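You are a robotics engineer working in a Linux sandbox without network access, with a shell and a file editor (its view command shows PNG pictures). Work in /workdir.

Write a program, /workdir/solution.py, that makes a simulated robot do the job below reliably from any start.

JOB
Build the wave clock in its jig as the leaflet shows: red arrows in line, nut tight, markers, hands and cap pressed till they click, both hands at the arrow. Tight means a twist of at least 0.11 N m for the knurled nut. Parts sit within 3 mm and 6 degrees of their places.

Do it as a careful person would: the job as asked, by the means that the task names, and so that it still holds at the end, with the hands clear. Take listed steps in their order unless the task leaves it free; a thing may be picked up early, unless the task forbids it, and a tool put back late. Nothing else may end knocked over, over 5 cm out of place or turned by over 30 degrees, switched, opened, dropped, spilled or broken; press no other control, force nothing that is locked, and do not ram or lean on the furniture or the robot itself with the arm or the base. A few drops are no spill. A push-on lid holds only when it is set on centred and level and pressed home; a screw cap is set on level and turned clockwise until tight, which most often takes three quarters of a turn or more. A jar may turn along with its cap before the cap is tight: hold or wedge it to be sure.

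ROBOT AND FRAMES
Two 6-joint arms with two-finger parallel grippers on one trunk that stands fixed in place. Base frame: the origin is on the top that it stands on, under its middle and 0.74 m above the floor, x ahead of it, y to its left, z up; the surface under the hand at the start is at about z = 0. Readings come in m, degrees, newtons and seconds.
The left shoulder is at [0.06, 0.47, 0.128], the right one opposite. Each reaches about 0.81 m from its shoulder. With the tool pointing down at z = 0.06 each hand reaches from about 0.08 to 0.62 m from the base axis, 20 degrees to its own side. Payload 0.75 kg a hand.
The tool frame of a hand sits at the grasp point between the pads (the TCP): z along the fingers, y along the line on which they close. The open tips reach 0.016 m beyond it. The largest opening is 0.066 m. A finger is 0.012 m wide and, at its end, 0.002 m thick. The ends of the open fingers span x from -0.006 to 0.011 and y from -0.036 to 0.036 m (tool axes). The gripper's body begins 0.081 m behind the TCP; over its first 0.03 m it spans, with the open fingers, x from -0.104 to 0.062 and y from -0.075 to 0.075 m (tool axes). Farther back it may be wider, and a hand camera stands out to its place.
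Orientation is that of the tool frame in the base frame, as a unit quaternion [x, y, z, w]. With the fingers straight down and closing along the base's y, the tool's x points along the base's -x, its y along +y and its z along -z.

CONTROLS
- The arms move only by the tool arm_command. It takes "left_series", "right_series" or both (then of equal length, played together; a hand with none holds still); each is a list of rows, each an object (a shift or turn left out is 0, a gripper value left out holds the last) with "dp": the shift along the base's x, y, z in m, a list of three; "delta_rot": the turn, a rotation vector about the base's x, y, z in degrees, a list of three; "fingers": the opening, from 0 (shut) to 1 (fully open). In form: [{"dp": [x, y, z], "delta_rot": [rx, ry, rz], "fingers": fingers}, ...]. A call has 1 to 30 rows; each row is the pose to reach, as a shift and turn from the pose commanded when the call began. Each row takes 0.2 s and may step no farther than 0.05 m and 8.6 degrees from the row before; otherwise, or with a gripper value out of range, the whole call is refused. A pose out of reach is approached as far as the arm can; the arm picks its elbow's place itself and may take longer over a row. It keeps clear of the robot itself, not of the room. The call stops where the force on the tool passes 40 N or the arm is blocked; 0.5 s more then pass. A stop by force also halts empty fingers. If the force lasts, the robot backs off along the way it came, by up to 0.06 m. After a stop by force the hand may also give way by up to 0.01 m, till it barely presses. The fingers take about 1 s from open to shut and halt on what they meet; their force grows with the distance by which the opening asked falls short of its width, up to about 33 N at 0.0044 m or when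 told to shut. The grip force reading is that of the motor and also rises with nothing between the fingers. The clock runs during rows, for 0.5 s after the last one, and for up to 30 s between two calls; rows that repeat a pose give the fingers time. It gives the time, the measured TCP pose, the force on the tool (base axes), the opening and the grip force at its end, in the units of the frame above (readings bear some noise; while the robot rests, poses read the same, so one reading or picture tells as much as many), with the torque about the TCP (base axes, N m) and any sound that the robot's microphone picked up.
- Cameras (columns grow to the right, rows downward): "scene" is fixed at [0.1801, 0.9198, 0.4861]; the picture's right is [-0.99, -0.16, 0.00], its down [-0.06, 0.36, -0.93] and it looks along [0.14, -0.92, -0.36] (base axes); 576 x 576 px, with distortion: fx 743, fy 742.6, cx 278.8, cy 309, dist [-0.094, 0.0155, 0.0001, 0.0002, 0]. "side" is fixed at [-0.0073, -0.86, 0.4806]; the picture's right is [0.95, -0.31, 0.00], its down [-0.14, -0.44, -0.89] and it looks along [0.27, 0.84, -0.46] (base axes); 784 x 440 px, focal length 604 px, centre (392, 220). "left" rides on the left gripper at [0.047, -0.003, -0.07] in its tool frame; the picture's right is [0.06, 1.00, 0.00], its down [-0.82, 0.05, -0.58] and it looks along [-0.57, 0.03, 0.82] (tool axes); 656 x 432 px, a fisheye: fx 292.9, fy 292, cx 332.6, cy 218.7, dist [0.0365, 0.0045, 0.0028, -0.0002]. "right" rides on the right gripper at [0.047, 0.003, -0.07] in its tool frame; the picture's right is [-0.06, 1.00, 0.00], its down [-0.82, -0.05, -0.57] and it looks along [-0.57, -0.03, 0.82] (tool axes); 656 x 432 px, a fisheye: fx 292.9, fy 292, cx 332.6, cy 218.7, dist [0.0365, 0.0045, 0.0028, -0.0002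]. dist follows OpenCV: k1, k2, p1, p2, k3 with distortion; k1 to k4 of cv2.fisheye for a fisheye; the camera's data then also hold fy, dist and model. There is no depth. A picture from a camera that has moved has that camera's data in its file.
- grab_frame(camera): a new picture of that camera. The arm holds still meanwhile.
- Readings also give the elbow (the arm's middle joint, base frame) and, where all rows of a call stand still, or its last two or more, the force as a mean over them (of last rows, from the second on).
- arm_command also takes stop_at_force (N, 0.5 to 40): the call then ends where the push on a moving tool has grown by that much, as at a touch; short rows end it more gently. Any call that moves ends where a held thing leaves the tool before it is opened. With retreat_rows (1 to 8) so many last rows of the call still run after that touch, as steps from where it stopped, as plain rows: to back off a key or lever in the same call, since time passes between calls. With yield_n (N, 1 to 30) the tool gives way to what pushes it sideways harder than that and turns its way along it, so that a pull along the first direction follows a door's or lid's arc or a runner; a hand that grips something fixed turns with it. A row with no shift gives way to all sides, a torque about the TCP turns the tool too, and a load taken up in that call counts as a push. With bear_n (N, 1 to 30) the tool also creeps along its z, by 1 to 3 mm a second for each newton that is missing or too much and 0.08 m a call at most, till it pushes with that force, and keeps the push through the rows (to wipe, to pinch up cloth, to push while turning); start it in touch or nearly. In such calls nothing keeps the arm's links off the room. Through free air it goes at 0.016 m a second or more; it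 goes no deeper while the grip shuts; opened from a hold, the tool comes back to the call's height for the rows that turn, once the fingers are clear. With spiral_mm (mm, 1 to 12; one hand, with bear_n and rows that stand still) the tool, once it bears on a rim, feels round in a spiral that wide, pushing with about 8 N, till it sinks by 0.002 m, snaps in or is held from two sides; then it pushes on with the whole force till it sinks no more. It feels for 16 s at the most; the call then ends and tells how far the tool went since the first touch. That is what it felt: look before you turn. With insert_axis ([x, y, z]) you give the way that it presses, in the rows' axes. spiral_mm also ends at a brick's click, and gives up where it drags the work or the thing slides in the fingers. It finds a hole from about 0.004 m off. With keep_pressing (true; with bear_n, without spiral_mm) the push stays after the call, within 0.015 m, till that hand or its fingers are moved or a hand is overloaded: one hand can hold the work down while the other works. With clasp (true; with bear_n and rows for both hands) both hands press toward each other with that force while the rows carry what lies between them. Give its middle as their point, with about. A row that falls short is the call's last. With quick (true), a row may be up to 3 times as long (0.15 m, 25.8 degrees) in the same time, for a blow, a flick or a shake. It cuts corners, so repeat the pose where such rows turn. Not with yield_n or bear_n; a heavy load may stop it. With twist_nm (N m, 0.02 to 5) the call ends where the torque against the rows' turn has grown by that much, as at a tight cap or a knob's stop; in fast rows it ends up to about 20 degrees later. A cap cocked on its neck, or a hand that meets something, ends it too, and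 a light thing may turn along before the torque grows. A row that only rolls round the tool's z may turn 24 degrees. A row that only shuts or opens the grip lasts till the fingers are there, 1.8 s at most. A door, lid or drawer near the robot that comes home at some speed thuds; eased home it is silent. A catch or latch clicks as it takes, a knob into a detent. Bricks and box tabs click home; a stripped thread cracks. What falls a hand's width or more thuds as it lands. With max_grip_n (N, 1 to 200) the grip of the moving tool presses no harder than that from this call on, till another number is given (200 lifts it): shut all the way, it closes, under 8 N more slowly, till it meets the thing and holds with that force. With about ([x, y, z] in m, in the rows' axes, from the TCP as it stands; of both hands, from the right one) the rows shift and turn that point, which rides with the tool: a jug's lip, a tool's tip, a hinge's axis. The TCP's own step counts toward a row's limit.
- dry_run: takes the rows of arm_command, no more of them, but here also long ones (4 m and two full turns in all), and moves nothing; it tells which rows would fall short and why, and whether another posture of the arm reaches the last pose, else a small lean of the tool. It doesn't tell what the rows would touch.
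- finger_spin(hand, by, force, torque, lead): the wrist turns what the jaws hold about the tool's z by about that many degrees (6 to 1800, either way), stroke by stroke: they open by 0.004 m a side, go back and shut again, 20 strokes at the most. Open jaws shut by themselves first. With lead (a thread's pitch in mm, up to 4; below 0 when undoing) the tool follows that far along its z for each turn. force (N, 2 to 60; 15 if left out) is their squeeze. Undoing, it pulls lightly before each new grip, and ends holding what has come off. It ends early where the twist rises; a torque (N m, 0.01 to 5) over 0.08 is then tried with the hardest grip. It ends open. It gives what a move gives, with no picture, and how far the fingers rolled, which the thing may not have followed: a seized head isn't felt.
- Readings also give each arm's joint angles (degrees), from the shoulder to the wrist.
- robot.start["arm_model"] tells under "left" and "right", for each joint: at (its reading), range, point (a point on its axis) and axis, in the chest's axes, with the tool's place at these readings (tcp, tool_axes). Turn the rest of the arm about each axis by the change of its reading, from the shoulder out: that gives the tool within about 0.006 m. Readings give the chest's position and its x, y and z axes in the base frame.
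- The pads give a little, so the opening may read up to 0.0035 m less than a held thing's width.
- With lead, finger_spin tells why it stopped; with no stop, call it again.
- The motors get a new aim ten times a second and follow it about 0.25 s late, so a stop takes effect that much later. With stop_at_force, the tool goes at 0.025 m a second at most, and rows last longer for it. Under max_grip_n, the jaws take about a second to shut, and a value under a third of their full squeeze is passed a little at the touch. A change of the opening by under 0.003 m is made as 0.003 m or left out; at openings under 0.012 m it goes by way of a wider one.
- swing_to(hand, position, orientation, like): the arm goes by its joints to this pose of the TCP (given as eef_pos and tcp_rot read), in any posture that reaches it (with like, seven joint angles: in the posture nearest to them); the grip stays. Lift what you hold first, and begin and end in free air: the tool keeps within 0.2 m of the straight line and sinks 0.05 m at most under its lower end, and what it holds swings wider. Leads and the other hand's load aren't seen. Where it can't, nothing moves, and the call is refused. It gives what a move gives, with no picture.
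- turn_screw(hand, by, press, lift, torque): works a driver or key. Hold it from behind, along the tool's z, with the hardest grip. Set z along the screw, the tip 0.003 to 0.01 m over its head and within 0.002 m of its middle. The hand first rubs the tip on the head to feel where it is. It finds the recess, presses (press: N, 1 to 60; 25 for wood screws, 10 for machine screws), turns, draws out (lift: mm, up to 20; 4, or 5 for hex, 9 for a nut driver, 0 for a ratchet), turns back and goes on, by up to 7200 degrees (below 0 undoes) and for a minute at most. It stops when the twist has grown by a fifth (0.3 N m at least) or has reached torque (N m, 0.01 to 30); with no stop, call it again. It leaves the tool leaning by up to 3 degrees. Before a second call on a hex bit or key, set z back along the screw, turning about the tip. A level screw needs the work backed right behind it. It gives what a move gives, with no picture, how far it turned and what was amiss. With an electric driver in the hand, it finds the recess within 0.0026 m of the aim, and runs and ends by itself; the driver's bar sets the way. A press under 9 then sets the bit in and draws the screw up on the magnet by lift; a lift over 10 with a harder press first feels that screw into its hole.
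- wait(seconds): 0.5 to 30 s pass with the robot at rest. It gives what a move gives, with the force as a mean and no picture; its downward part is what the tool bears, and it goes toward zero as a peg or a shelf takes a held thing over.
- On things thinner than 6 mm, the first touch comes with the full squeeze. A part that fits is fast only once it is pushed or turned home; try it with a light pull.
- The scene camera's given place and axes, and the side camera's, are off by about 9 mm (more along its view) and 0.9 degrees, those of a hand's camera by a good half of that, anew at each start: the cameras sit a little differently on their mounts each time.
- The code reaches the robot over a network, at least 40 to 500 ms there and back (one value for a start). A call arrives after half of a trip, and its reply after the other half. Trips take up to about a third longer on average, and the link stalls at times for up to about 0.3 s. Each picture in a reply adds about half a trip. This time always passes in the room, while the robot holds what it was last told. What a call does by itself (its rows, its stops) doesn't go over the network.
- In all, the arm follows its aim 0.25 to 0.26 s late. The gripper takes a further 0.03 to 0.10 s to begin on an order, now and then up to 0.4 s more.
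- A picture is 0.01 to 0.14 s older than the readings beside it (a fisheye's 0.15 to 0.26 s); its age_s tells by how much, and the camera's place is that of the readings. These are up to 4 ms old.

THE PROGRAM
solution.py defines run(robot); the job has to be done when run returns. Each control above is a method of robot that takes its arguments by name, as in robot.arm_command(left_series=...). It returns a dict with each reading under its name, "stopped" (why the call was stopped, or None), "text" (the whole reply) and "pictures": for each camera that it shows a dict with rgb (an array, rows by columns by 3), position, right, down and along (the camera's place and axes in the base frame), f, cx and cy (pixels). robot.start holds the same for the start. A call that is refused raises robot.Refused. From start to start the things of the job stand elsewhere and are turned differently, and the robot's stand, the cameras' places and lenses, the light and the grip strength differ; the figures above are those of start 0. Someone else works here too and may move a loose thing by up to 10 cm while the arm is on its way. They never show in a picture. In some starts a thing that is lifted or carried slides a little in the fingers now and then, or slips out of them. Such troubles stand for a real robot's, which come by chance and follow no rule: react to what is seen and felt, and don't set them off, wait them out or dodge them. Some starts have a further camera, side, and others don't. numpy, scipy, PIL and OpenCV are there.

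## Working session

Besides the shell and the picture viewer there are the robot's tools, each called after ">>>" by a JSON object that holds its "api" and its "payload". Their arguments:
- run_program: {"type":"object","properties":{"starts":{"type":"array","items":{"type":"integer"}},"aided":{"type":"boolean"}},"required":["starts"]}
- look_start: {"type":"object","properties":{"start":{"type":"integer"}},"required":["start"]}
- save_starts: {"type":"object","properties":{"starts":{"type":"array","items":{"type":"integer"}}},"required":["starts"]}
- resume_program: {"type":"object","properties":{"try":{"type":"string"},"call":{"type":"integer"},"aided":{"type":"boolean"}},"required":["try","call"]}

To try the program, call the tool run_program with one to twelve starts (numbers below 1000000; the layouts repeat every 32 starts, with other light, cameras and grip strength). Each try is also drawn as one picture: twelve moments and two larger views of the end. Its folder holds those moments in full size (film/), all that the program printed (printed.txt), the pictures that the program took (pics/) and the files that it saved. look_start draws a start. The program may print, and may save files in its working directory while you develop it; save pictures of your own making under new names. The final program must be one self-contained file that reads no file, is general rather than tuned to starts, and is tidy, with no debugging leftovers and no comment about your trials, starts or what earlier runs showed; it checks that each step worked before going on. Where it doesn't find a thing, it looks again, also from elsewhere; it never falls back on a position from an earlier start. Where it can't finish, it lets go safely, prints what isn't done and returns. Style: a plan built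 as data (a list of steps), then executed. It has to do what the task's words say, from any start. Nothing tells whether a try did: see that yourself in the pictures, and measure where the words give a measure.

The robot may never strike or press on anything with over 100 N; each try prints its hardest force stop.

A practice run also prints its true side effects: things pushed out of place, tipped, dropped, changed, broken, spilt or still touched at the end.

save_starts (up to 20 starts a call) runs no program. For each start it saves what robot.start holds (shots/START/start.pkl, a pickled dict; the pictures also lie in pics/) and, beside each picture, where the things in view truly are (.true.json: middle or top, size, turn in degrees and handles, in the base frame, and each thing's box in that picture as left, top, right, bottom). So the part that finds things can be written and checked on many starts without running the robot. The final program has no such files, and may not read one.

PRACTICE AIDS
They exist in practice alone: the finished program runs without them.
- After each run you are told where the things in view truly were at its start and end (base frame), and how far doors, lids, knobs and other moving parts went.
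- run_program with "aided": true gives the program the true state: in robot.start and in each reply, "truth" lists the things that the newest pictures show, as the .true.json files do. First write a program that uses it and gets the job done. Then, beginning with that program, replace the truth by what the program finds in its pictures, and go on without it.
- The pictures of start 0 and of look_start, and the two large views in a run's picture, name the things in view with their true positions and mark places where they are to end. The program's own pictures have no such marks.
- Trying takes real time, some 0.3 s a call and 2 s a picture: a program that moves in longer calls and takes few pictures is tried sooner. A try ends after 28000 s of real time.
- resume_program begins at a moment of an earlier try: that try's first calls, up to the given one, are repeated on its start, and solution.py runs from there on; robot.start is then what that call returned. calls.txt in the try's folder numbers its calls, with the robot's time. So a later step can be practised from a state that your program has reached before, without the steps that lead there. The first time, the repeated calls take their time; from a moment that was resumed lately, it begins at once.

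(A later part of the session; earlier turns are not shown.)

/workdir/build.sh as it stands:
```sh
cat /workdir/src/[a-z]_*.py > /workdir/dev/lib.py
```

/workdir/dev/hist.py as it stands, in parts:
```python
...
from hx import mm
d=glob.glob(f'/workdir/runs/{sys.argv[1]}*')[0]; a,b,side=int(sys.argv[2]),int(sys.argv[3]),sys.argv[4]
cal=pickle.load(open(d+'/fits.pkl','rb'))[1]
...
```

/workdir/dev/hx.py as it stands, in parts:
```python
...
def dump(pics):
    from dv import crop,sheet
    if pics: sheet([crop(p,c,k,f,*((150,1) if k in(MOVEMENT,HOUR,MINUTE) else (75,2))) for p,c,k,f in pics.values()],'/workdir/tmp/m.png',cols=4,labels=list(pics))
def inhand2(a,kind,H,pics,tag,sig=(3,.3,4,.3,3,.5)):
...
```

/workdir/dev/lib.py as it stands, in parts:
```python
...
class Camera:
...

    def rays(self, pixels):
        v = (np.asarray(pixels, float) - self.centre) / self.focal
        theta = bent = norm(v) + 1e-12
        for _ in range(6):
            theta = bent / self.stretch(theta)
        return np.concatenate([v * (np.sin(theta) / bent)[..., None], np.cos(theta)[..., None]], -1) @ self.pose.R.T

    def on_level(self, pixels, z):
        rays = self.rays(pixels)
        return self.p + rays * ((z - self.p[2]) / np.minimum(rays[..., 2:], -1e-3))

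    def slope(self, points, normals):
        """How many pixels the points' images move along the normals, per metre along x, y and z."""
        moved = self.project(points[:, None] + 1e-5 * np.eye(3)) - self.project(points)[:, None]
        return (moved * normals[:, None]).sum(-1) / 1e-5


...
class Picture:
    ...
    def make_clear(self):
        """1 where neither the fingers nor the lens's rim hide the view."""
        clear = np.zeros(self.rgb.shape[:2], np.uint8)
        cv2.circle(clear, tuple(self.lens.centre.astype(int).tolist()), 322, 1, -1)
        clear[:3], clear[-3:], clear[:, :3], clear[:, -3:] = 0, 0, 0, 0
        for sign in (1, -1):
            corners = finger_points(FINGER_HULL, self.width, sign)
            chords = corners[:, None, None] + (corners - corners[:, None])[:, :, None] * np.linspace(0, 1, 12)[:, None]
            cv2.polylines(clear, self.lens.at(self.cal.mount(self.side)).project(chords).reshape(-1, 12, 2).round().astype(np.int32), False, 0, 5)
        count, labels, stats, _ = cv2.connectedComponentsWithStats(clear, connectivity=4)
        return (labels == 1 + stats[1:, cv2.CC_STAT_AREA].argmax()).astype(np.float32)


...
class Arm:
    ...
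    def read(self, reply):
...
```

```bash
cd /workdir; sh build.sh; python3 - <<'E'
import ast,re,collections
src=open('dev/lib.py').read()
t=ast.parse(src)
names=collections.Counter(re.findall(r'[A-Za-z_][A-Za-z_0-9]*',src))
defs=[]
for n in ast.walk(t):
    if isinstance(n,(ast.FunctionDef,ast.ClassDef)): defs.append(n.name)
for n in t.body:
    if isinstance(n,ast.Assign):
        for x in ast.walk(n):
            if isinstance(x,ast.Name) and isinstance(x.ctx,ast.Store): defs.append(x.id)
    if isinstance(n,(ast.Import,ast.ImportFrom)):
        defs+= [a.asname or a.name for a in n.names]
print([d for d in defs if names[d]<2])
# unused locals / args
for f in ast.walk(t):
    if isinstance(f,ast.FunctionDef):
        st={x.id for x in ast.walk(f) if isinstance(x,ast.Name) and isinstance(x.ctx,ast.Store)}|{a.arg for a in f.args.args}
        ld={x.id for x in ast.walk(f) if isinstance(x,ast.Name) and isinstance(x.ctx,ast.Load)}
        u=st-ld-{'_','self'}
        if u: print(f.name,u)
print(max(map(len,src.splitlines())), sum(len(l)>140 for l in src.splitlines()))
E
python3 -m pyflakes dev/lib.py 2>&1 | head; grep -n "open(\|pickle\|truth\|print(" dev/lib.py; cat dev/tr.py | head -120
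```

```text
['__matmul__', '__call__', 'on_level', '__add__', '__getitem__', 'make_colour', 'make_smooth', 'make_light', 'make_shade', 'make_tint', 'make_warmth', 'make_hue', 'make_bench', 'make_wood', 'make_black', 'make_gold', 'make_steel', 'make_red', 'make_clear']
finger_shape {'eye'}
make_clear {'count'}
206 62
python3.13: No module named pyflakes
1313:def footprint(kind, yaw):
1426:        answers = np.array([cv2.filter2D(tones, -1, footprint(kind, yaw), borderType=cv2.BORDER_REPLICATE) for yaw in yaws])
2248:            print('All parts are felt to be home, though one was not heard to click.')
2353:                print(f'Setback: {setback}.')
2384:    print('Not done: ' + '; '.join(name for name, _ in steps) + '.' if steps else 'The clock is built.')
# practice harness: tracing, checkpoints
import sys,time,pickle,os,traceback,inspect as _i
import lib
from lib import *
from hx import Rec,mm,note
import dv
np.set_printoptions(precision=3,suppress=True,linewidth=190)
PEEK=False; LOG=None; FITS=[]; RB=None; JOB=None
def log(*a): print(f'#{RB.n if RB else 0}',*a,file=LOG,flush=True)
def ps(p): return f'{mm(p.p)} yaw{p.yaw:.1f} tilt{p.tilt:.1f}'
def caller():
    f=sys._getframe(2)
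    while f.f_code.co_name.startswith('<') or f.f_code.co_name in('tried','best_fit'): f=f.f_back
    return f.f_code.co_name
def install():
    fp,fs,look,nt=lib.fit_part,lib.fit_shape,Arm.look,Arm.note
    def keep(who,what,start,f,views):
        FITS.append((RB.n,who,what,f,[(p.call,p.side,c,p.width) for p,c in views]))
        log('  fit',who,getattr(what,'name',None) or getattr(what,'func',what).__name__,'d',mm(f.pose.p-start.p),turn_of(f.pose.R@start.R.T).round(1),'sup %.2f/%d'%(f.support,f.count),'->',ps(f.pose) if who!='measure_load' else mm(f.pose.p))
    def fit_part(kind,start,sigma,views,reach=0.004):
        f=fp(kind,start,sigma,views,reach); who=caller()
        if who not in('examine','see','take','measure_load'): keep(who,kind,start,f,views)
        return f
    bf=lib.best_fit
    def best_fit(kind,starts,sigma,views,reach=0.004):
        f=bf(kind,starts,sigma,views,reach); who=caller()
        if who=='see': FITS.append((RB.n,who,kind,f,[(p.call,p.side,c,p.width) for p,c in views]))
        else: keep(who,kind,starts[0],f,views)
        return f
    lib.best_fit=best_fit
    def fit_shape(shape,start,sigma,views,reach=0.004):
        f=fs(shape,start,sigma,views,reach); keep(caller(),shape,start,f,views); return f
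    lib.fit_part,lib.fit_shape=fit_part,fit_shape
    def look2(s): p=look(s); p.call=RB.n; return p
    Arm.look=look2
    def note2(s,reply,adrift=False):
        r=nt(s,reply,adrift); t=note(reply)
        if t or reply['stopped']: log('  NOTE',s.side,reply['stopped'],t,'at',mm(s.pose.p),'w',s.width)
        return r
    Arm.note=note2
    ex=Stock.examine
    def examine(s,k,pl,y,P,known=None):
        r=ex(s,k,pl,y,P,known)
        if r[1] and (r[0]>0.45 or known):
            FITS.append((RB.n,'examine',k,Fit(r[1],r[0],0),[(p.call,p.side,c,p.width) for p,c in s.best_views(P,k.middle(r[1]))]))
            if len(P)<3: log('  examine',k.name,'%.2f'%r[0],ps(r[1]),'d',known and mm(r[1].p-known.p))
        return r
    Stock.examine=examine
    def wrapm(cls,name,fmt):
        m=getattr(cls,name)
        def w(s,*a,**k):
            t=time.process_time(); r=m(s,*a,**k); log(' ',name,fmt(s,r,*a,**k),'cpu%.1f'%(time.process_time()-t)); return r
        setattr(cls,name,w)
    def fm(s,r,part,base,goals,final=True,taken_as=None):
        if not r: return f'{part.kind.name} {ps(part.pose)} {base} NONE'
        arm,tool,l=r; g=s.places[base]@l.goal@l.held.inverse()
        return f'{part.kind.name} {ps(part.pose)} {arm.side}{" BALL" if taken_as else ""} gripyaw {(l.held.R[:,0].round(2)).tolist() if part.kind in HANDS else ""} lean {180-tool.tilt:.0f}/{180-g.tilt:.0f} depth {1000*(TIP-l.held(Z*part.kind.height/2)[2]):.1f} to {base} {ps(s.places[base]@l.goal)} q {arm.joints(tool).round()} {arm.joints(g).round()}'
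    wrapm(Handler,'plan_move',fm)
    wrapm(Handler,'take',lambda s,r,arm,tool,l:f'w {arm.width}')
    wrapm(Handler,'press',lambda s,r,*a,**k:f'height {r*1000:.1f}')
    wrapm(Stock,'survey',lambda s,r,*a:str({k.name:s.missing(k) for k in KIT if s.missing(k)}))
    wrapm(Job,'plan_dial_move',lambda s,r:f'turn {r[2]} dial {ps(s.places["dial"])} q {s.left.joints(r[0]).round()} {s.left.joints(s.dial_over_seat(r[1],.011)).round()}')
    def miss(tag,arm):
        if JOB and arm.load and arm.load.part.kind is not DIAL:
            t=JOB.aim(arm); log('   ',tag,mm(arm.pose.p-t.p),turn_of(arm.pose.R@t.R.T).round(1),'F',arm.force,'w',arm.width)
            if PEEK and arm.load.part.kind in HANDS:
                h=arm.load.held; JOB.measure_load(arm,arm.look()); log('    peek',tag,ps(arm.pose@arm.load.held)); arm.load.held=h
        else: log('   ',tag,'at',mm(arm.pose(PINCH)),'F',arm.force)
    pu,sd,fo,ru=Arm.push,Arm.send,Arm.follow,Job.rub
    def push(s,goal,forces,at): pu(s,goal,forces,at); miss('push%d'%forces[-1],s)
    def send(s,c,opening=None,**o):
        sd(s,c,opening,**o)
        if 'bear_n' in o: miss('spiral',s)
    def follow(s,*a,**k):
        r=fo(s,*a,**k); who=sys._getframe(1).f_code.co_name
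        if who in('feel_for_seat','rub'): miss('peck' if who!='rub' else 'rub',s)
        return r
    Arm.push,Arm.send,Arm.follow=push,send,follow
    wrapm(Job,'see',lambda s,r,k,seat,*a:f'{k.name} d {mm(r.pose.p-seat.p)} {ps(r.pose)} sup {r.support:.2f}/{r.count} dial {ps(s.places["dial"])} jig yaw {s.places["jig"].yaw:.1f}')
    wrapm(Job,'nut_holds',lambda s,r,arm:f'{r} {arm.twist}')
    Job.recover=(lambda m:lambda s:(log('RECOVER'),m(s)))(Job.recover)
    lib.print=lambda *a:(log('PRINT',*a),print(f'#{RB.n}',*a))
    lg=Handler.let_go
    def let_go(s,arm,*a):
        if arm.load: log('  let_go',ps(arm.pose@arm.load.held),'miss',mm(arm.pose.p-s.aim(arm).p))
        return lg(s,arm,*a)
    Handler.let_go=let_go
def save(job,name):
    pics=job.cal.pictures; job.cal.pictures=[] if name!=2 else pics
    for a in job.arms.values(): a.robot=None; a.reply={k:v for k,v in a.reply.items() if k!='pictures'}
    pickle.dump((RB.n,job),open(f'ck_{name}.pkl','wb')); job.cal.pictures=pics
    for a in job.arms.values(): a.robot=RB
def begin(robot,ck=None):
    global LOG,RB,JOB
    LOG=open('log.txt','w'); install()
    if ck:
        n,job=pickle.load(open(ck,'rb')); RB=Rec(robot,n)
        for a in job.arms.values(): a.robot=RB; a.read(robot.start); a.clicks=job.clicks
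    else: RB=Rec(robot); job=Job(RB)
    JOB=job; return job
def end(job): job.cal.pictures=[]; pickle.dump((FITS,job.cal),open('fits.pkl','wb'))
def drive(robot,ck=None,only=range(99),hook=None):
    job=begin(robot,ck)
    try:
        if hook: hook(job)
        for k,(name,action) in enumerate(job.plan()):
            if k not in only: continue
            log('STEP',k,name); n=RB.n
            if not job.attempt(action): print('gave up at',k,name); break
            if RB.n>n: save(job,k); log('DONE',k,'clock',max(job.right.reply['clock'],job.left.reply['clock']))
        else: print('all done, call',RB.n)
        job.stand_down()
    except Exception: print(traceback.format_exc()[-900:])
    finally: end(job)
```

```bash
cd /workdir; cp -r src tmp/src_ctx12; python3 - <<'E'
import sys; sys.path.insert(0,'dev')
p='src/b_camera.py'; s=open(p).read()
a=s.index("    def on_level(self"); b=s.index("    def slope(self")
s=s[:a]+s[b:]
s=s.replace("count, labels, stats, _ = cv2.connectedComponentsWithStats","_, labels, stats, _ = cv2.connectedComponentsWithStats")
open(p,'w').write(s)
E
grep -n "\.rays(" src/*.py dev/*.py | head; cat build.sh; grep -n "on_level" dev/*.py | grep -v lib.py | head
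```

```text
dev/lib.py:194:        rays = self.rays(pixels)
dev/lib_old.py:191:        rays = self.rays(pixels)
cat /workdir/src/[a-z]_*.py > /workdir/dev/lib.py
dev/g5.py:15:            w=cal.camera(p).on_level(cen[k][None],0.004)[0]
dev/lib_old.py:190:    def on_level(self, pixels, z):
```

```bash
cd /workdir; python3 - <<'E'
p='src/b_camera.py'; s=open(p).read()
a=s.index("    def rays(self"); b=s.index("    def slope(self")
s=s[:a]+s[b:]
open(p,'w').write(s)
E
sh build.sh; cp solution.py dev/driver.py; cp dev/lib.py solution.py; python3 -c "
import ast; ast.parse(open('solution.py').read()); import solution; print('ok')"; rm -rf __pycache__; df -h /workdir | tail -1; du -sh runs
```

```text
ok
/dev/vda        252G  8.6G   73G  11% /
6.9G	runs
```

>>> {"api": "run_program", "payload": {"starts": [126,127,101,103,104,105,110,111,113,116]}}

```text
start 126: the program ran to its end; ended at 2215 s after 794 calls; force stops 0; side effects: none; picture: runs/043_start126/film.png
truly, at the start (base frame, m): clock movement middle [0.236, -0.394, 0.027], turned 160.0 degrees; poured clock dial middle [0.301, 0.228, 0.043], turned -93.0 degrees; rubber washer middle [0.333, -0.181, 0.018], turned -85.0 degrees; brass washer middle [0.338, -0.24, 0.017], turned -85.0 degrees; knurled nut middle [0.344, -0.3, 0.019], turned -85.0 degrees; large hour marker middle [0.124, -0.069, 0.008], turned -107.0 degrees; large hour marker middle [0.044, -0.243, 0.008], turned -166.0 degrees; large hour marker middle [-0.021, -0.2, 0.008], turned -169.0 degrees; large hour marker middle [0.103, -0.258, 0.008], turned 152.0 degrees; small hour marker middle [0.192, -0.18, 0.014], turned -90.0 degrees; small hour marker middle [0.192, -0.22, 0.014], turned -90.0 degrees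; small hour marker middle [0.192, -0.26, 0.014], turned -90.0 degrees; small hour marker middle [0.192, -0.3, 0.014], turned -90.0 degrees; small hour marker middle [0.232, -0.18, 0.014], turned -90.0 degrees; small hour marker middle [0.232, -0.22, 0.014], turned -90.0 degrees; small hour marker middle [0.232, -0.26, 0.014], turned -90.0 degrees
truly, at the end (base frame, m): clock movement middle [0.26, -0.001, 0.057], turned -90.0 degrees; poured clock dial middle [0.249, -0.001, 0.052], turned -89.0 degrees; rubber washer middle [0.25, -0.001, 0.048], turned -51.0 degrees; brass washer middle [0.249, -0.001, 0.056], turned -56.0 degrees; knurled nut middle [0.249, -0.001, 0.059], turned -55.0 degrees; large hour marker middle [0.345, 0.001, 0.057], turned -91.0 degrees; large hour marker middle [0.247, 0.095, 0.057], turned 154.0 degrees; large hour marker middle [0.153, -0.003, 0.057], turned 161.0 degrees; large hour marker middle [0.251, -0.097, 0.057], turned 139.0 degrees; small hour marker middle [0.299, -0.083, 0.057], turned -89.0 degrees; small hour marker middle [0.203, -0.085, 0.057], turned -75.0 degrees; small hour marker middle [0.165, 0.046, 0.057], turned -75.0 degrees; small hour marker middle [0.332, 0.049, 0.057], turned -73.0 degrees; small hour marker middle [0.334, -0.047, 0.057], turned -89.0 degrees; small hour marker middle [0.167, -0.05, 0.057], turned -74.0 degrees; small hour marker middle [0.2, 0.081, 0.057], turned -59.0 degrees
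The clock is built.

start 127: the program ran to its end; ended at 2498 s after 936 calls; force stops 0; side effects: none; picture: runs/043_start127/film.png
truly, at the start (base frame, m): clock movement middle [0.268, -0.362, 0.027], turned 175.0 degrees; poured clock dial middle [0.294, 0.302, 0.043], turned -131.0 degrees; rubber washer middle [0.41, -0.145, 0.018], turned -90.0 degrees; brass washer middle [0.41, -0.205, 0.017], turned -90.0 degrees; knurled nut middle [0.41, -0.265, 0.019], turned -90.0 degrees; large hour marker middle [0.275, -0.073, 0.008], turned 76.0 degrees; large hour marker middle [0.252, -0.17, 0.014], turned -90.0 degrees; large hour marker middle [0.176, -0.17, 0.008], turned -37.0 degrees; large hour marker middle [0.129, -0.249, 0.008], turned 112.0 degrees; small hour marker middle [0.292, -0.13, 0.014], turned -90.0 degrees; small hour marker middle [0.292, -0.17, 0.014], turned -90.0 degrees; small hour marker middle [0.292, -0.21, 0.014], turned -90.0 degrees; small hour marker middle [0.292, -0.25, 0.014], turned -90.0 degrees; small hour marker middle [0.335, -0.08, 0.008], turned -102.0 degrees; small hour marker middle [0.364, -0.171, 0.008], turned -17.0 degrees; small hour marker middle [0.332, -0.21, 0.014], turned -90.0 degrees
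truly, at the end (base frame, m): clock movement middle [0.36, 0.05, 0.057], turned -90.0 degrees; poured clock dial middle [0.349, 0.051, 0.052], turned -90.0 degrees; rubber washer middle [0.349, 0.05, 0.048], turned -53.0 degrees; brass washer middle [0.35, 0.051, 0.056], turned -54.0 degrees; knurled nut middle [0.349, 0.05, 0.059], turned -58.0 degrees; large hour marker middle [0.445, 0.051, 0.057], turned 150.0 degrees; large hour marker middle [0.35, -0.045, 0.057], turned -90.0 degrees; large hour marker middle [0.253, 0.05, 0.057], turned -99.0 degrees; large hour marker middle [0.349, 0.147, 0.057], turned 158.0 degrees; small hour marker middle [0.398, -0.032, 0.057], turned -104.0 degrees; small hour marker middle [0.266, 0.002, 0.057], turned -75.0 degrees; small hour marker middle [0.266, 0.098, 0.057], turned -45.0 degrees; small hour marker middle [0.397, 0.134, 0.057], turned -16.0 degrees; small hour marker middle [0.302, -0.033, 0.057], turned -102.0 degrees; small hour marker middle [0.433, 0.003, 0.057], turned 28.0 degrees; small hour marker middle [0.301, 0.134, 0.057], turned -11.0 degrees
Setback: the large marker is no longer where it was seen.
The clock is built.

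start 101: the program ran to its end; ended at 2338 s after 920 calls; force stops 0; side effects: none; picture: runs/043_start101/film.png
truly, at the start (base frame, m): clock movement middle [0.24, -0.382, 0.027], turned 56.0 degrees; poured clock dial middle [0.284, 0.268, 0.043], turned -98.0 degrees; rubber washer middle [0.453, -0.184, 0.018], turned -90.0 degrees; brass washer middle [0.453, -0.244, 0.017], turned -90.0 degrees; knurled nut middle [0.453, -0.304, 0.019], turned -90.0 degrees; large hour marker middle [0.129, -0.116, 0.008], turned -116.0 degrees; large hour marker middle [0.271, -0.179, 0.014], turned -91.0 degrees; large hour marker middle [0.27, -0.219, 0.014], turned -91.0 degrees; large hour marker middle [0.269, -0.259, 0.014], turned -91.0 degrees; small hour marker middle [0.199, -0.072, 0.008], turned 59.0 degrees; small hour marker middle [0.223, -0.027, 0.008], turned 116.0 degrees; small hour marker middle [0.31, -0.219, 0.014], turned -91.0 degrees; small hour marker middle [0.309, -0.259, 0.014], turned -91.0 degrees; small hour marker middle [0.349, 0.001, 0.014], turned 149.0 degrees; small hour marker middle [0.351, -0.18, 0.014], turned -91.0 degrees; small hour marker middle [0.35, -0.22, 0.014], turned -91.0 degrees
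truly, at the end (base frame, m): clock movement middle [0.36, 0.05, 0.057], turned -90.0 degrees; poured clock dial middle [0.35, 0.05, 0.052], turned -89.0 degrees; rubber washer middle [0.35, 0.049, 0.048], turned -56.0 degrees; brass washer middle [0.35, 0.05, 0.056], turned -44.0 degrees; knurled nut middle [0.349, 0.05, 0.059], turned -68.0 degrees; large hour marker middle [0.254, 0.048, 0.057], turned -115.0 degrees; large hour marker middle [0.446, 0.052, 0.057], turned -134.0 degrees; large hour marker middle [0.352, -0.046, 0.057], turned -74.0 degrees; large hour marker middle [0.348, 0.146, 0.057], turned 0.0 degrees; small hour marker middle [0.267, 0.0, 0.057], turned 46.0 degrees; small hour marker middle [0.303, -0.034, 0.057], turned 116.0 degrees; small hour marker middle [0.266, 0.096, 0.057], turned -75.0 degrees; small hour marker middle [0.432, 0.099, 0.057], turned 0.0 degrees; small hour marker middle [0.434, 0.004, 0.057], turned 120.0 degrees; small hour marker middle [0.399, -0.032, 0.057], turned -90.0 degrees; small hour marker middle [0.3, 0.132, 0.057], turned -120.0 degrees
The clock is built.

start 103: the program ran to its end; ended at 2393 s after 931 calls; force stops 0; side effects: none; picture: runs/043_start103/film.png
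truly, at the start (base frame, m): clock movement middle [0.312, -0.411, 0.027], turned 35.0 degrees; poured clock dial middle [0.262, 0.298, 0.043], turned -95.0 degrees; rubber washer middle [0.407, -0.141, 0.018], turned -88.0 degrees; brass washer middle [0.409, -0.201, 0.017], turned -88.0 degrees; knurled nut middle [0.41, -0.261, 0.019], turned -88.0 degrees; large hour marker middle [0.095, -0.017, 0.008], turned -29.0 degrees; large hour marker middle [0.252, -0.17, 0.014], turned -90.0 degrees; large hour marker middle [0.21, -0.12, 0.008], turned -91.0 degrees; large hour marker middle [0.136, -0.248, 0.008], turned -51.0 degrees; small hour marker middle [0.292, -0.13, 0.014], turned -90.0 degrees; small hour marker middle [0.292, -0.17, 0.014], turned -90.0 degrees; small hour marker middle [0.292, -0.21, 0.014], turned -90.0 degrees; small hour marker middle [0.277, -0.316, 0.008], turned -36.0 degrees; small hour marker middle [0.394, -0.067, 0.008], turned 31.0 degrees; small hour marker middle [0.332, -0.17, 0.014], turned -90.0 degrees; small hour marker middle [0.332, -0.21, 0.014], turned -90.0 degrees
truly, at the end (base frame, m): clock movement middle [0.36, 0.05, 0.057], turned -90.0 degrees; poured clock dial middle [0.35, 0.05, 0.052], turned -89.0 degrees; rubber washer middle [0.349, 0.05, 0.048], turned -54.0 degrees; brass washer middle [0.35, 0.05, 0.056], turned -44.0 degrees; knurled nut middle [0.349, 0.05, 0.059], turned -57.0 degrees; large hour marker middle [0.254, 0.048, 0.057], turned -43.0 degrees; large hour marker middle [0.446, 0.052, 0.057], turned -57.0 degrees; large hour marker middle [0.352, -0.046, 0.057], turned -73.0 degrees; large hour marker middle [0.348, 0.146, 0.057], turned 2.0 degrees; small hour marker middle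 [0.434, 0.003, 0.057], turned -103.0 degrees; small hour marker middle [0.303, -0.034, 0.057], turned -74.0 degrees; small hour marker middle [0.265, 0.096, 0.057], turned -59.0 degrees; small hour marker middle [0.432, 0.099, 0.057], turned 56.0 degrees; small hour marker middle [0.399, -0.032, 0.057], turned -28.0 degrees; small hour marker middle [0.267, 0.0, 0.057], turned -74.0 degrees; small hour marker middle [0.3, 0.132, 0.057], turned -30.0 degrees
The clock is built.

start 104: the program ran to its end; ended at 2019 s after 834 calls; force stops 0; side effects: none; picture: runs/043_start104/film.png
truly, at the start (base frame, m): clock movement middle [0.648, -0.284, 0.027], turned -136.0 degrees; poured clock dial middle [0.254, 0.246, 0.043], turned -93.0 degrees; rubber washer middle [0.41, -0.145, 0.018], turned -90.0 degrees; brass washer middle [0.41, -0.205, 0.017], turned -90.0 degrees; knurled nut middle [0.41, -0.265, 0.019], turned -90.0 degrees; large hour marker middle [0.2, 0.05, 0.008], turned -69.0 degrees; large hour marker middle [0.252, -0.17, 0.014], turned -90.0 degrees; large hour marker middle [0.189, -0.218, 0.008], turned -24.0 degrees; large hour marker middle [0.097, -0.259, 0.008], turned -131.0 degrees; small hour marker middle [0.292, -0.13, 0.014], turned -90.0 degrees; small hour marker middle [0.292, -0.17, 0.014], turned -90.0 degrees; small hour marker middle [0.292, -0.21, 0.014], turned -90.0 degrees; small hour marker middle [0.292, -0.25, 0.014], turned -90.0 degrees; small hour marker middle [0.237, -0.09, 0.008], turned 26.0 degrees; small hour marker middle [0.332, -0.17, 0.014], turned -90.0 degrees; small hour marker middle [0.332, -0.21, 0.014], turned -90.0 degrees
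truly, at the end (base frame, m): clock movement middle [0.36, 0.049, 0.057], turned -90.0 degrees; poured clock dial middle [0.349, 0.049, 0.052], turned -86.0 degrees; rubber washer middle [0.349, 0.05, 0.048], turned -56.0 degrees; brass washer middle [0.349, 0.049, 0.056], turned -56.0 degrees; knurled nut middle [0.349, 0.049, 0.059], turned -56.0 degrees; large hour marker middle [0.445, 0.057, 0.057], turned -66.0 degrees; large hour marker middle [0.356, -0.046, 0.057], turned -86.0 degrees; large hour marker middle [0.253, 0.042, 0.057], turned -21.0 degrees; large hour marker middle [0.342, 0.145, 0.057], turned -68.0 degrees; small hour marker middle [0.436, 0.008, 0.057], turned -101.0 degrees; small hour marker middle [0.27, -0.005, 0.057], turned -72.0 degrees; small hour marker middle [0.262, 0.091, 0.057], turned -56.0 degrees; small hour marker middle [0.391, 0.136, 0.057], turned 4.0 degrees; small hour marker middle [0.307, -0.037, 0.057], turned 39.0 degrees; small hour marker middle [0.403, -0.03, 0.057], turned -85.0 degrees; small hour marker middle [0.295, 0.129, 0.057], turned -26.0 degrees
The clock is built.

start 105: the program ran to its end; ended at 2061 s after 804 calls; force stops 0; side effects: none; picture: runs/043_start105/film.png
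truly, at the start (base frame, m): clock movement middle [0.231, -0.349, 0.027], turned -53.0 degrees; poured clock dial middle [0.28, 0.288, 0.043], turned -106.0 degrees; rubber washer middle [0.331, -0.125, 0.018], turned -93.0 degrees; brass washer middle [0.328, -0.185, 0.017], turned -93.0 degrees; knurled nut middle [0.325, -0.245, 0.019], turned -93.0 degrees; large hour marker middle [0.094, -0.094, 0.008], turned 155.0 degrees; large hour marker middle [0.112, -0.013, 0.008], turned -27.0 degrees; large hour marker middle [0.058, -0.242, 0.008], turned -75.0 degrees; large hour marker middle [0.099, -0.179, 0.008], turned -120.0 degrees; small hour marker middle [0.199, -0.133, 0.014], turned -85.0 degrees; small hour marker middle [0.202, -0.172, 0.014], turned -85.0 degrees; small hour marker middle [0.206, -0.212, 0.014], turned -85.0 degrees; small hour marker middle [0.209, -0.252, 0.014], turned -85.0 degrees; small hour marker middle [0.239, -0.129, 0.014], turned -85.0 degrees; small hour marker middle [0.242, -0.169, 0.014], turned -85.0 degrees; small hour marker middle [0.245, -0.209, 0.014], turned -85.0 degrees
truly, at the end (base frame, m): clock movement middle [0.26, 0.049, 0.057], turned -90.0 degrees; poured clock dial middle [0.249, 0.049, 0.052], turned -88.0 degrees; rubber washer middle [0.249, 0.049, 0.048], turned -44.0 degrees; brass washer middle [0.249, 0.049, 0.056], turned -36.0 degrees; knurled nut middle [0.249, 0.049, 0.059], turned -68.0 degrees; large hour marker middle [0.253, -0.047, 0.057], turned 128.0 degrees; large hour marker middle [0.345, 0.053, 0.057], turned 35.0 degrees; large hour marker middle [0.245, 0.145, 0.057], turned 47.0 degrees; large hour marker middle [0.153, 0.045, 0.057], turned -117.0 degrees; small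 hour marker middle [0.3, -0.032, 0.057], turned -83.0 degrees; small hour marker middle [0.204, -0.036, 0.057], turned -68.0 degrees; small hour marker middle [0.164, 0.094, 0.057], turned -69.0 degrees; small hour marker middle [0.33, 0.101, 0.057], turned -128.0 degrees; small hour marker middle [0.334, 0.005, 0.057], turned -82.0 degrees; small hour marker middle [0.168, -0.002, 0.057], turned -69.0 degrees; small hour marker middle [0.197, 0.13, 0.057], turned -98.0 degrees
Setback: the large marker is no longer where it was seen.
The clock is built.

start 110: the program ran to its end; ended at 2389 s after 1084 calls; force stops 0; side effects: none; picture: runs/043_start110/film.png
truly, at the start (base frame, m): clock movement middle [0.112, -0.289, 0.027], turned 28.0 degrees; poured clock dial middle [0.348, 0.346, 0.043], turned -129.0 degrees; rubber washer middle [0.425, -0.162, 0.018], turned -83.0 degrees; brass washer middle [0.432, -0.222, 0.017], turned -83.0 degrees; knurled nut middle [0.44, -0.281, 0.019], turned -83.0 degrees; large hour marker middle [0.178, -0.015, 0.008], turned 127.0 degrees; large hour marker middle [0.111, -0.149, 0.008], turned -62.0 degrees; large hour marker middle [0.252, -0.21, 0.014], turned -90.0 degrees; large hour marker middle [0.193, -0.244, 0.008], turned 62.0 degrees; small hour marker middle [0.292, -0.13, 0.014], turned -90.0 degrees; small hour marker middle [0.237, -0.035, 0.008], turned 136.0 degrees; small hour marker middle [0.292, -0.21, 0.014], turned -90.0 degrees; small hour marker middle [0.292, -0.25, 0.014], turned -90.0 degrees; small hour marker middle [0.303, 0.069, 0.014], turned -174.0 degrees; small hour marker middle [0.332, -0.17, 0.014], turned -90.0 degrees; small hour marker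 middle [0.332, -0.21, 0.014], turned -90.0 degrees
truly, at the end (base frame, m): clock movement middle [0.36, 0.051, 0.057], turned -90.0 degrees; poured clock dial middle [0.35, 0.05, 0.052], turned -90.0 degrees; rubber washer middle [0.35, 0.05, 0.048], turned -53.0 degrees; brass washer middle [0.35, 0.05, 0.056], turned -52.0 degrees; knurled nut middle [0.349, 0.051, 0.059], turned -105.0 degrees; large hour marker middle [0.446, 0.051, 0.057], turned 159.0 degrees; large hour marker middle [0.254, 0.049, 0.057], turned -61.0 degrees; large hour marker middle [0.351, -0.046, 0.057], turned -89.0 degrees; large hour marker middle [0.349, 0.146, 0.057], turned 139.0 degrees; small hour marker middle [0.433, 0.003, 0.057], turned -104.0 degrees; small hour marker middle [0.303, -0.033, 0.057], turned 152.0 degrees; small hour marker middle [0.266, 0.098, 0.057], turned -60.0 degrees; small hour marker middle [0.433, 0.099, 0.057], turned 1.0 degrees; small hour marker middle [0.267, 0.002, 0.057], turned 114.0 degrees; small hour marker middle [0.399, -0.032, 0.057], turned -73.0 degrees; small hour marker middle [0.397, 0.134, 0.057], turned 1.0 degrees
Setback: the red cap was not gripped.
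The clock is built.

start 111: the program ran to its end; ended at 2181 s after 965 calls; force stops 0; side effects: none; picture: runs/043_start111/film.png
truly, at the start (base frame, m): clock movement middle [0.099, -0.228, 0.027], turned -115.0 degrees; poured clock dial middle [0.306, 0.408, 0.043], turned -132.0 degrees; rubber washer middle [0.395, -0.126, 0.018], turned -92.0 degrees; brass washer middle [0.393, -0.186, 0.017], turned -92.0 degrees; knurled nut middle [0.391, -0.246, 0.019], turned -92.0 degrees; large hour marker middle [0.132, 0.077, 0.008], turned -88.0 degrees; large hour marker middle [0.098, 0.038, 0.008], turned -114.0 degrees; large hour marker middle [0.177, -0.143, 0.008], turned 3.0 degrees; large hour marker middle [0.171, -0.181, 0.008], turned 93.0 degrees; small hour marker middle [0.247, 0.13, 0.014], turned 73.0 degrees; small hour marker middle [0.18, 0.01, 0.008], turned -129.0 degrees; small hour marker middle [0.243, -0.163, 0.014], turned -101.0 degrees; small hour marker middle [0.235, -0.202, 0.014], turned -101.0 degrees; small hour marker middle [0.297, -0.092, 0.014], turned -101.0 degrees; small hour marker middle [0.29, -0.131, 0.014], turned -101.0 degrees; small hour marker middle [0.282, -0.171, 0.014], turned -101.0 degrees
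truly, at the end (base frame, m): clock movement middle [0.31, 0.099, 0.057], turned -90.0 degrees; poured clock dial middle [0.299, 0.099, 0.052], turned -89.0 degrees; rubber washer middle [0.299, 0.099, 0.048], turned -38.0 degrees; brass washer middle [0.3, 0.099, 0.056], turned -38.0 degrees; knurled nut middle [0.299, 0.099, 0.059], turned -24.0 degrees; large hour marker middle [0.395, 0.101, 0.057], turned -57.0 degrees; large hour marker middle [0.203, 0.098, 0.057], turned -83.0 degrees; large hour marker middle [0.301, 0.003, 0.057], turned -112.0 degrees; large hour marker middle [0.298, 0.195, 0.057], turned 72.0 degrees; small hour marker middle [0.349, 0.017, 0.057], turned -13.0 degrees; small hour marker middle [0.253, 0.015, 0.057], turned -144.0 degrees; small hour marker middle [0.216, 0.146, 0.057], turned -132.0 degrees; small hour marker middle [0.382, 0.148, 0.057], turned -25.0 degrees; small hour marker middle [0.383, 0.052, 0.057], turned -87.0 degrees; small hour marker middle [0.217, 0.05, 0.057], turned -86.0 degrees; small hour marker middle [0.25, 0.182, 0.057], turned -40.0 degrees
The clock is built.

start 113: the program ran to its end; ended at 1861 s after 825 calls; force stops 0; side effects: none; picture: runs/043_start113/film.png
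truly, at the start (base frame, m): clock movement middle [0.117, -0.201, 0.027], turned -147.0 degrees; poured clock dial middle [0.305, 0.325, 0.043], turned -134.0 degrees; rubber washer middle [0.401, -0.144, 0.018], turned -92.0 degrees; brass washer middle [0.399, -0.204, 0.017], turned -92.0 degrees; knurled nut middle [0.398, -0.264, 0.019], turned -92.0 degrees; large hour marker middle [0.129, -0.037, 0.008], turned -22.0 degrees; large hour marker middle [0.225, -0.162, 0.008], turned 14.0 degrees; large hour marker middle [0.252, -0.21, 0.014], turned -90.0 degrees; large hour marker middle [0.331, -0.347, 0.008], turned 136.0 degrees; small hour marker middle [0.214, -0.059, 0.008], turned 46.0 degrees; small hour marker middle [0.292, -0.17, 0.014], turned -90.0 degrees; small hour marker middle [0.292, -0.21, 0.014], turned -90.0 degrees; small hour marker middle [0.292, -0.25, 0.014], turned -90.0 degrees; small hour marker middle [0.332, -0.13, 0.014], turned -90.0 degrees; small hour marker middle [0.332, -0.17, 0.014], turned -90.0 degrees; small hour marker middle [0.332, -0.21, 0.014], turned -90.0 degrees
truly, at the end (base frame, m): clock movement middle [0.36, 0.05, 0.057], turned -90.0 degrees; poured clock dial middle [0.349, 0.05, 0.052], turned -89.0 degrees; rubber washer middle [0.35, 0.049, 0.048], turned -52.0 degrees; brass washer middle [0.349, 0.05, 0.056], turned -50.0 degrees; knurled nut middle [0.349, 0.05, 0.059], turned -69.0 degrees; large hour marker middle [0.253, 0.048, 0.057], turned 9.0 degrees; large hour marker middle [0.445, 0.052, 0.057], turned -124.0 degrees; large hour marker middle [0.351, -0.046, 0.057], turned -74.0 degrees; large hour marker middle [0.347, 0.146, 0.057], turned -121.0 degrees; small hour marker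 middle [0.303, -0.034, 0.057], turned 47.0 degrees; small hour marker middle [0.267, 0.0, 0.057], turned -75.0 degrees; small hour marker middle [0.265, 0.096, 0.057], turned -29.0 degrees; small hour marker middle [0.396, 0.134, 0.057], turned -14.0 degrees; small hour marker middle [0.433, 0.003, 0.057], turned -89.0 degrees; small hour marker middle [0.399, -0.032, 0.057], turned -89.0 degrees; small hour marker middle [0.3, 0.132, 0.057], turned -29.0 degrees
The clock is built.

start 116: the program ran to its end; ended at 2207 s after 923 calls; force stops 0; side effects: none; picture: runs/043_start116/film.png
truly, at the start (base frame, m): clock movement middle [0.05, -0.126, 0.027], turned -105.0 degrees; poured clock dial middle [0.353, 0.325, 0.043], turned -144.0 degrees; rubber washer middle [0.43, -0.163, 0.018], turned -93.0 degrees; brass washer middle [0.428, -0.223, 0.017], turned -93.0 degrees; knurled nut middle [0.425, -0.283, 0.019], turned -93.0 degrees; large hour marker middle [0.242, -0.117, 0.008], turned 44.0 degrees; large hour marker middle [0.133, -0.049, 0.008], turned -20.0 degrees; large hour marker middle [0.263, -0.224, 0.014], turned -89.0 degrees; large hour marker middle [0.263, -0.264, 0.014], turned -89.0 degrees; small hour marker middle [0.302, -0.144, 0.014], turned -89.0 degrees; small hour marker middle [0.302, -0.184, 0.014], turned -89.0 degrees; small hour marker middle [0.303, -0.224, 0.014], turned -89.0 degrees; small hour marker middle [0.303, -0.264, 0.014], turned -89.0 degrees; small hour marker middle [0.455, -0.046, 0.008], turned 6.0 degrees; small hour marker middle [0.342, -0.183, 0.014], turned -89.0 degrees; small hour marker middle [0.343, -0.223, 0.014], turned -89.0 degrees
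truly, at the end (base frame, m): clock movement middle [0.36, 0.049, 0.057], turned -90.0 degrees; poured clock dial middle [0.35, 0.049, 0.052], turned -88.0 degrees; rubber washer middle [0.35, 0.05, 0.048], turned -60.0 degrees; brass washer middle [0.35, 0.049, 0.056], turned -48.0 degrees; knurled nut middle [0.349, 0.049, 0.059], turned -55.0 degrees; large hour marker middle [0.446, 0.053, 0.057], turned -26.0 degrees; large hour marker middle [0.254, 0.045, 0.057], turned -2.0 degrees; large hour marker middle [0.354, -0.047, 0.057], turned -85.0 degrees; large hour marker middle [0.346, 0.145, 0.057], turned -13.0 degrees; small hour marker middle [0.401, -0.032, 0.057], turned -101.0 degrees; small hour marker middle [0.305, -0.036, 0.057], turned -71.0 degrees; small hour marker middle [0.265, 0.093, 0.057], turned -57.0 degrees; small hour marker middle [0.431, 0.1, 0.057], turned 3.0 degrees; small hour marker middle [0.435, 0.004, 0.057], turned -36.0 degrees; small hour marker middle [0.269, -0.003, 0.057], turned -57.0 degrees; small hour marker middle [0.298, 0.13, 0.057], turned -26.0 degrees
The clock is built.
```

```bash
cd /workdir; ls runs/043_start104 runs/043_start104/film; ls runs/043_start104/pics | tail -8; tail -30 runs/043_start104/calls.txt | cut -c1-200; cat dev/endv.py; grep -c "" runs/043_start104/printed.txt
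```

```text
runs/043_start104:
calls.txt
film
film.png
pics
printed.txt
solution.py

runs/043_start104/film:
00_0s.png
01_51s.png
02_113s.png
03_189s.png
04_318s.png
05_488s.png
06_676s.png
07_880s.png
08_1089s.png
09_1341s.png
10_1652s.png
11_2019s.png
890_right.json
890_right.png
893_left.json
893_left.png
895_left.json
895_left.png
897_left.json
897_left.png
805 1948.5 s arm_command
806 1954.7 s arm_command
807 1954.9 s grab_frame
808 1956.6 s arm_command
809 1958.2 s arm_command
810 1959.7 s arm_command
811 1961.3 s arm_command
812 1962.8 s arm_command
813 1964.4 s arm_command
814 1967.7 s arm_command
815 1969.7 s arm_command
816 1971.6 s arm_command
817 1973.2 s arm_command
818 1975.0 s arm_command
819 1976.3 s arm_command
820 1978.6 s arm_command
821 1982.1 s arm_command
822 1982.3 s grab_frame
823 1987.5 s arm_command
824 1987.7 s grab_frame
825 1992.6 s arm_command
826 1997.2 s arm_command
827 1997.5 s grab_frame
828 2003.1 s arm_command
829 2003.3 s grab_frame
830 2007.7 s arm_command
831 2008.0 s grab_frame
832 2015.0 s arm_command
833 2017.0 s arm_command
834 2018.5 s arm_command
# last check pictures of runs: python endv.py prefix...
from sf import *
ims=[];lab=[]
for d in sorted(sum((glob.glob(f'/workdir/runs/{p}*') for p in sys.argv[1:]),[])):
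    try: F=pickle.load(open(d+'/fits.pkl','rb'))[0]
    except Exception: continue
    S=[f for f in F if f[1]=='check_clock']
    if not S: continue
    c,side,cam,w=S[-1][4][0]; p=pic(d,c,side); u=cam.project(S[-1][3].pose.p*[1,1,0]+Z*.055).round().astype(int)
    im=cv2.copyMakeBorder(p.rgb,200,200,200,200,cv2.BORDER_CONSTANT)[u[1]+40:u[1]+360,u[0]+40:u[0]+360]
    ims.append(np.ascontiguousarray(im)); lab.append(d.split('/')[-1])
sheet(ims,cols=4,labels=lab)
1
```

View /workdir/runs/043_start104/film.png

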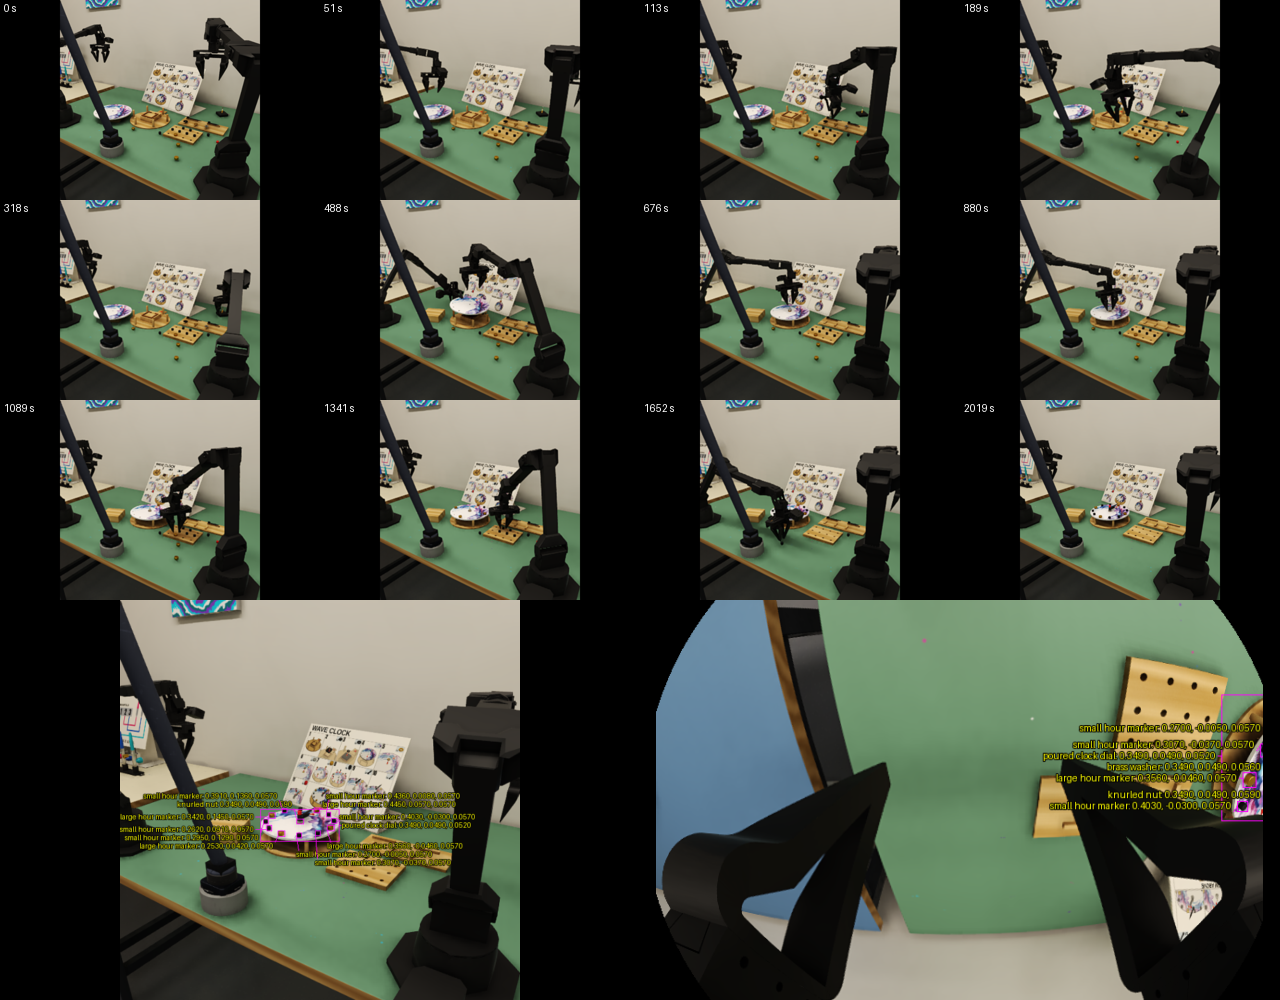

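```bash
cd /workdir; cat > dev/endp.py <<'E'
# last three pictures of self-contained runs: python endp.py prefix [k]
import sys,glob,cv2,numpy as np
k=int(sys.argv[2]) if len(sys.argv)>2 else -1
ims=[]
for d in sorted(glob.glob(f'/workdir/runs/{sys.argv[1]}*')):
    P=sorted(glob.glob(d+'/pics/*_left.png'),key=lambda p:int(p.split('/')[-1].split('_')[0]))[-3:]
    im=cv2.imread(P[k]); 
    b,g,r=[im[...,i].astype(float) for i in range(3)]
    m=((r>1.0*g)&(b>0.85*g)&(im.mean(2)>110)).astype(np.uint8)
    n,l,s,c=cv2.connectedComponentsWithStats(cv2.morphologyEx(m,cv2.MORPH_CLOSE,np.ones((9,9))))
    im=cv2.copyMakeBorder(im,100,100,100,100,cv2.BORDER_CONSTANT)[90:90+320,100+170:100+490].copy()
    cv2.putText(im,d.split('/')[-1],(4,20),0,0.5,(255,0,255),1); ims.append(im)
while len(ims)%4: ims.append(ims[0]*0)
cv2.imwrite('/workdir/tmp/m.png',np.vstack([np.hstack(ims[i:i+4]) for i in range(0,len(ims),4)]))
E
python3 dev/endp.py 043 0; cp tmp/m.png tmp/m0.png; python3 dev/endp.py 043 1; cat runs/043_start104/pics/897_left.json
```

```text
{"position": [0.4011, 0.128, 0.2586], "right": [0.615, -0.7806, 0.112], "down": [-0.6537, -0.4253, 0.6258], "along": [-0.4408, -0.4581, -0.7719], "f": 292.9, "cx": 332.6, "cy": 218.7, "fy": 292.0, "dist": [0.0365, 0.0045, 0.0028, -0.0002], "model": "fisheye", "age_s": 0.227}
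```

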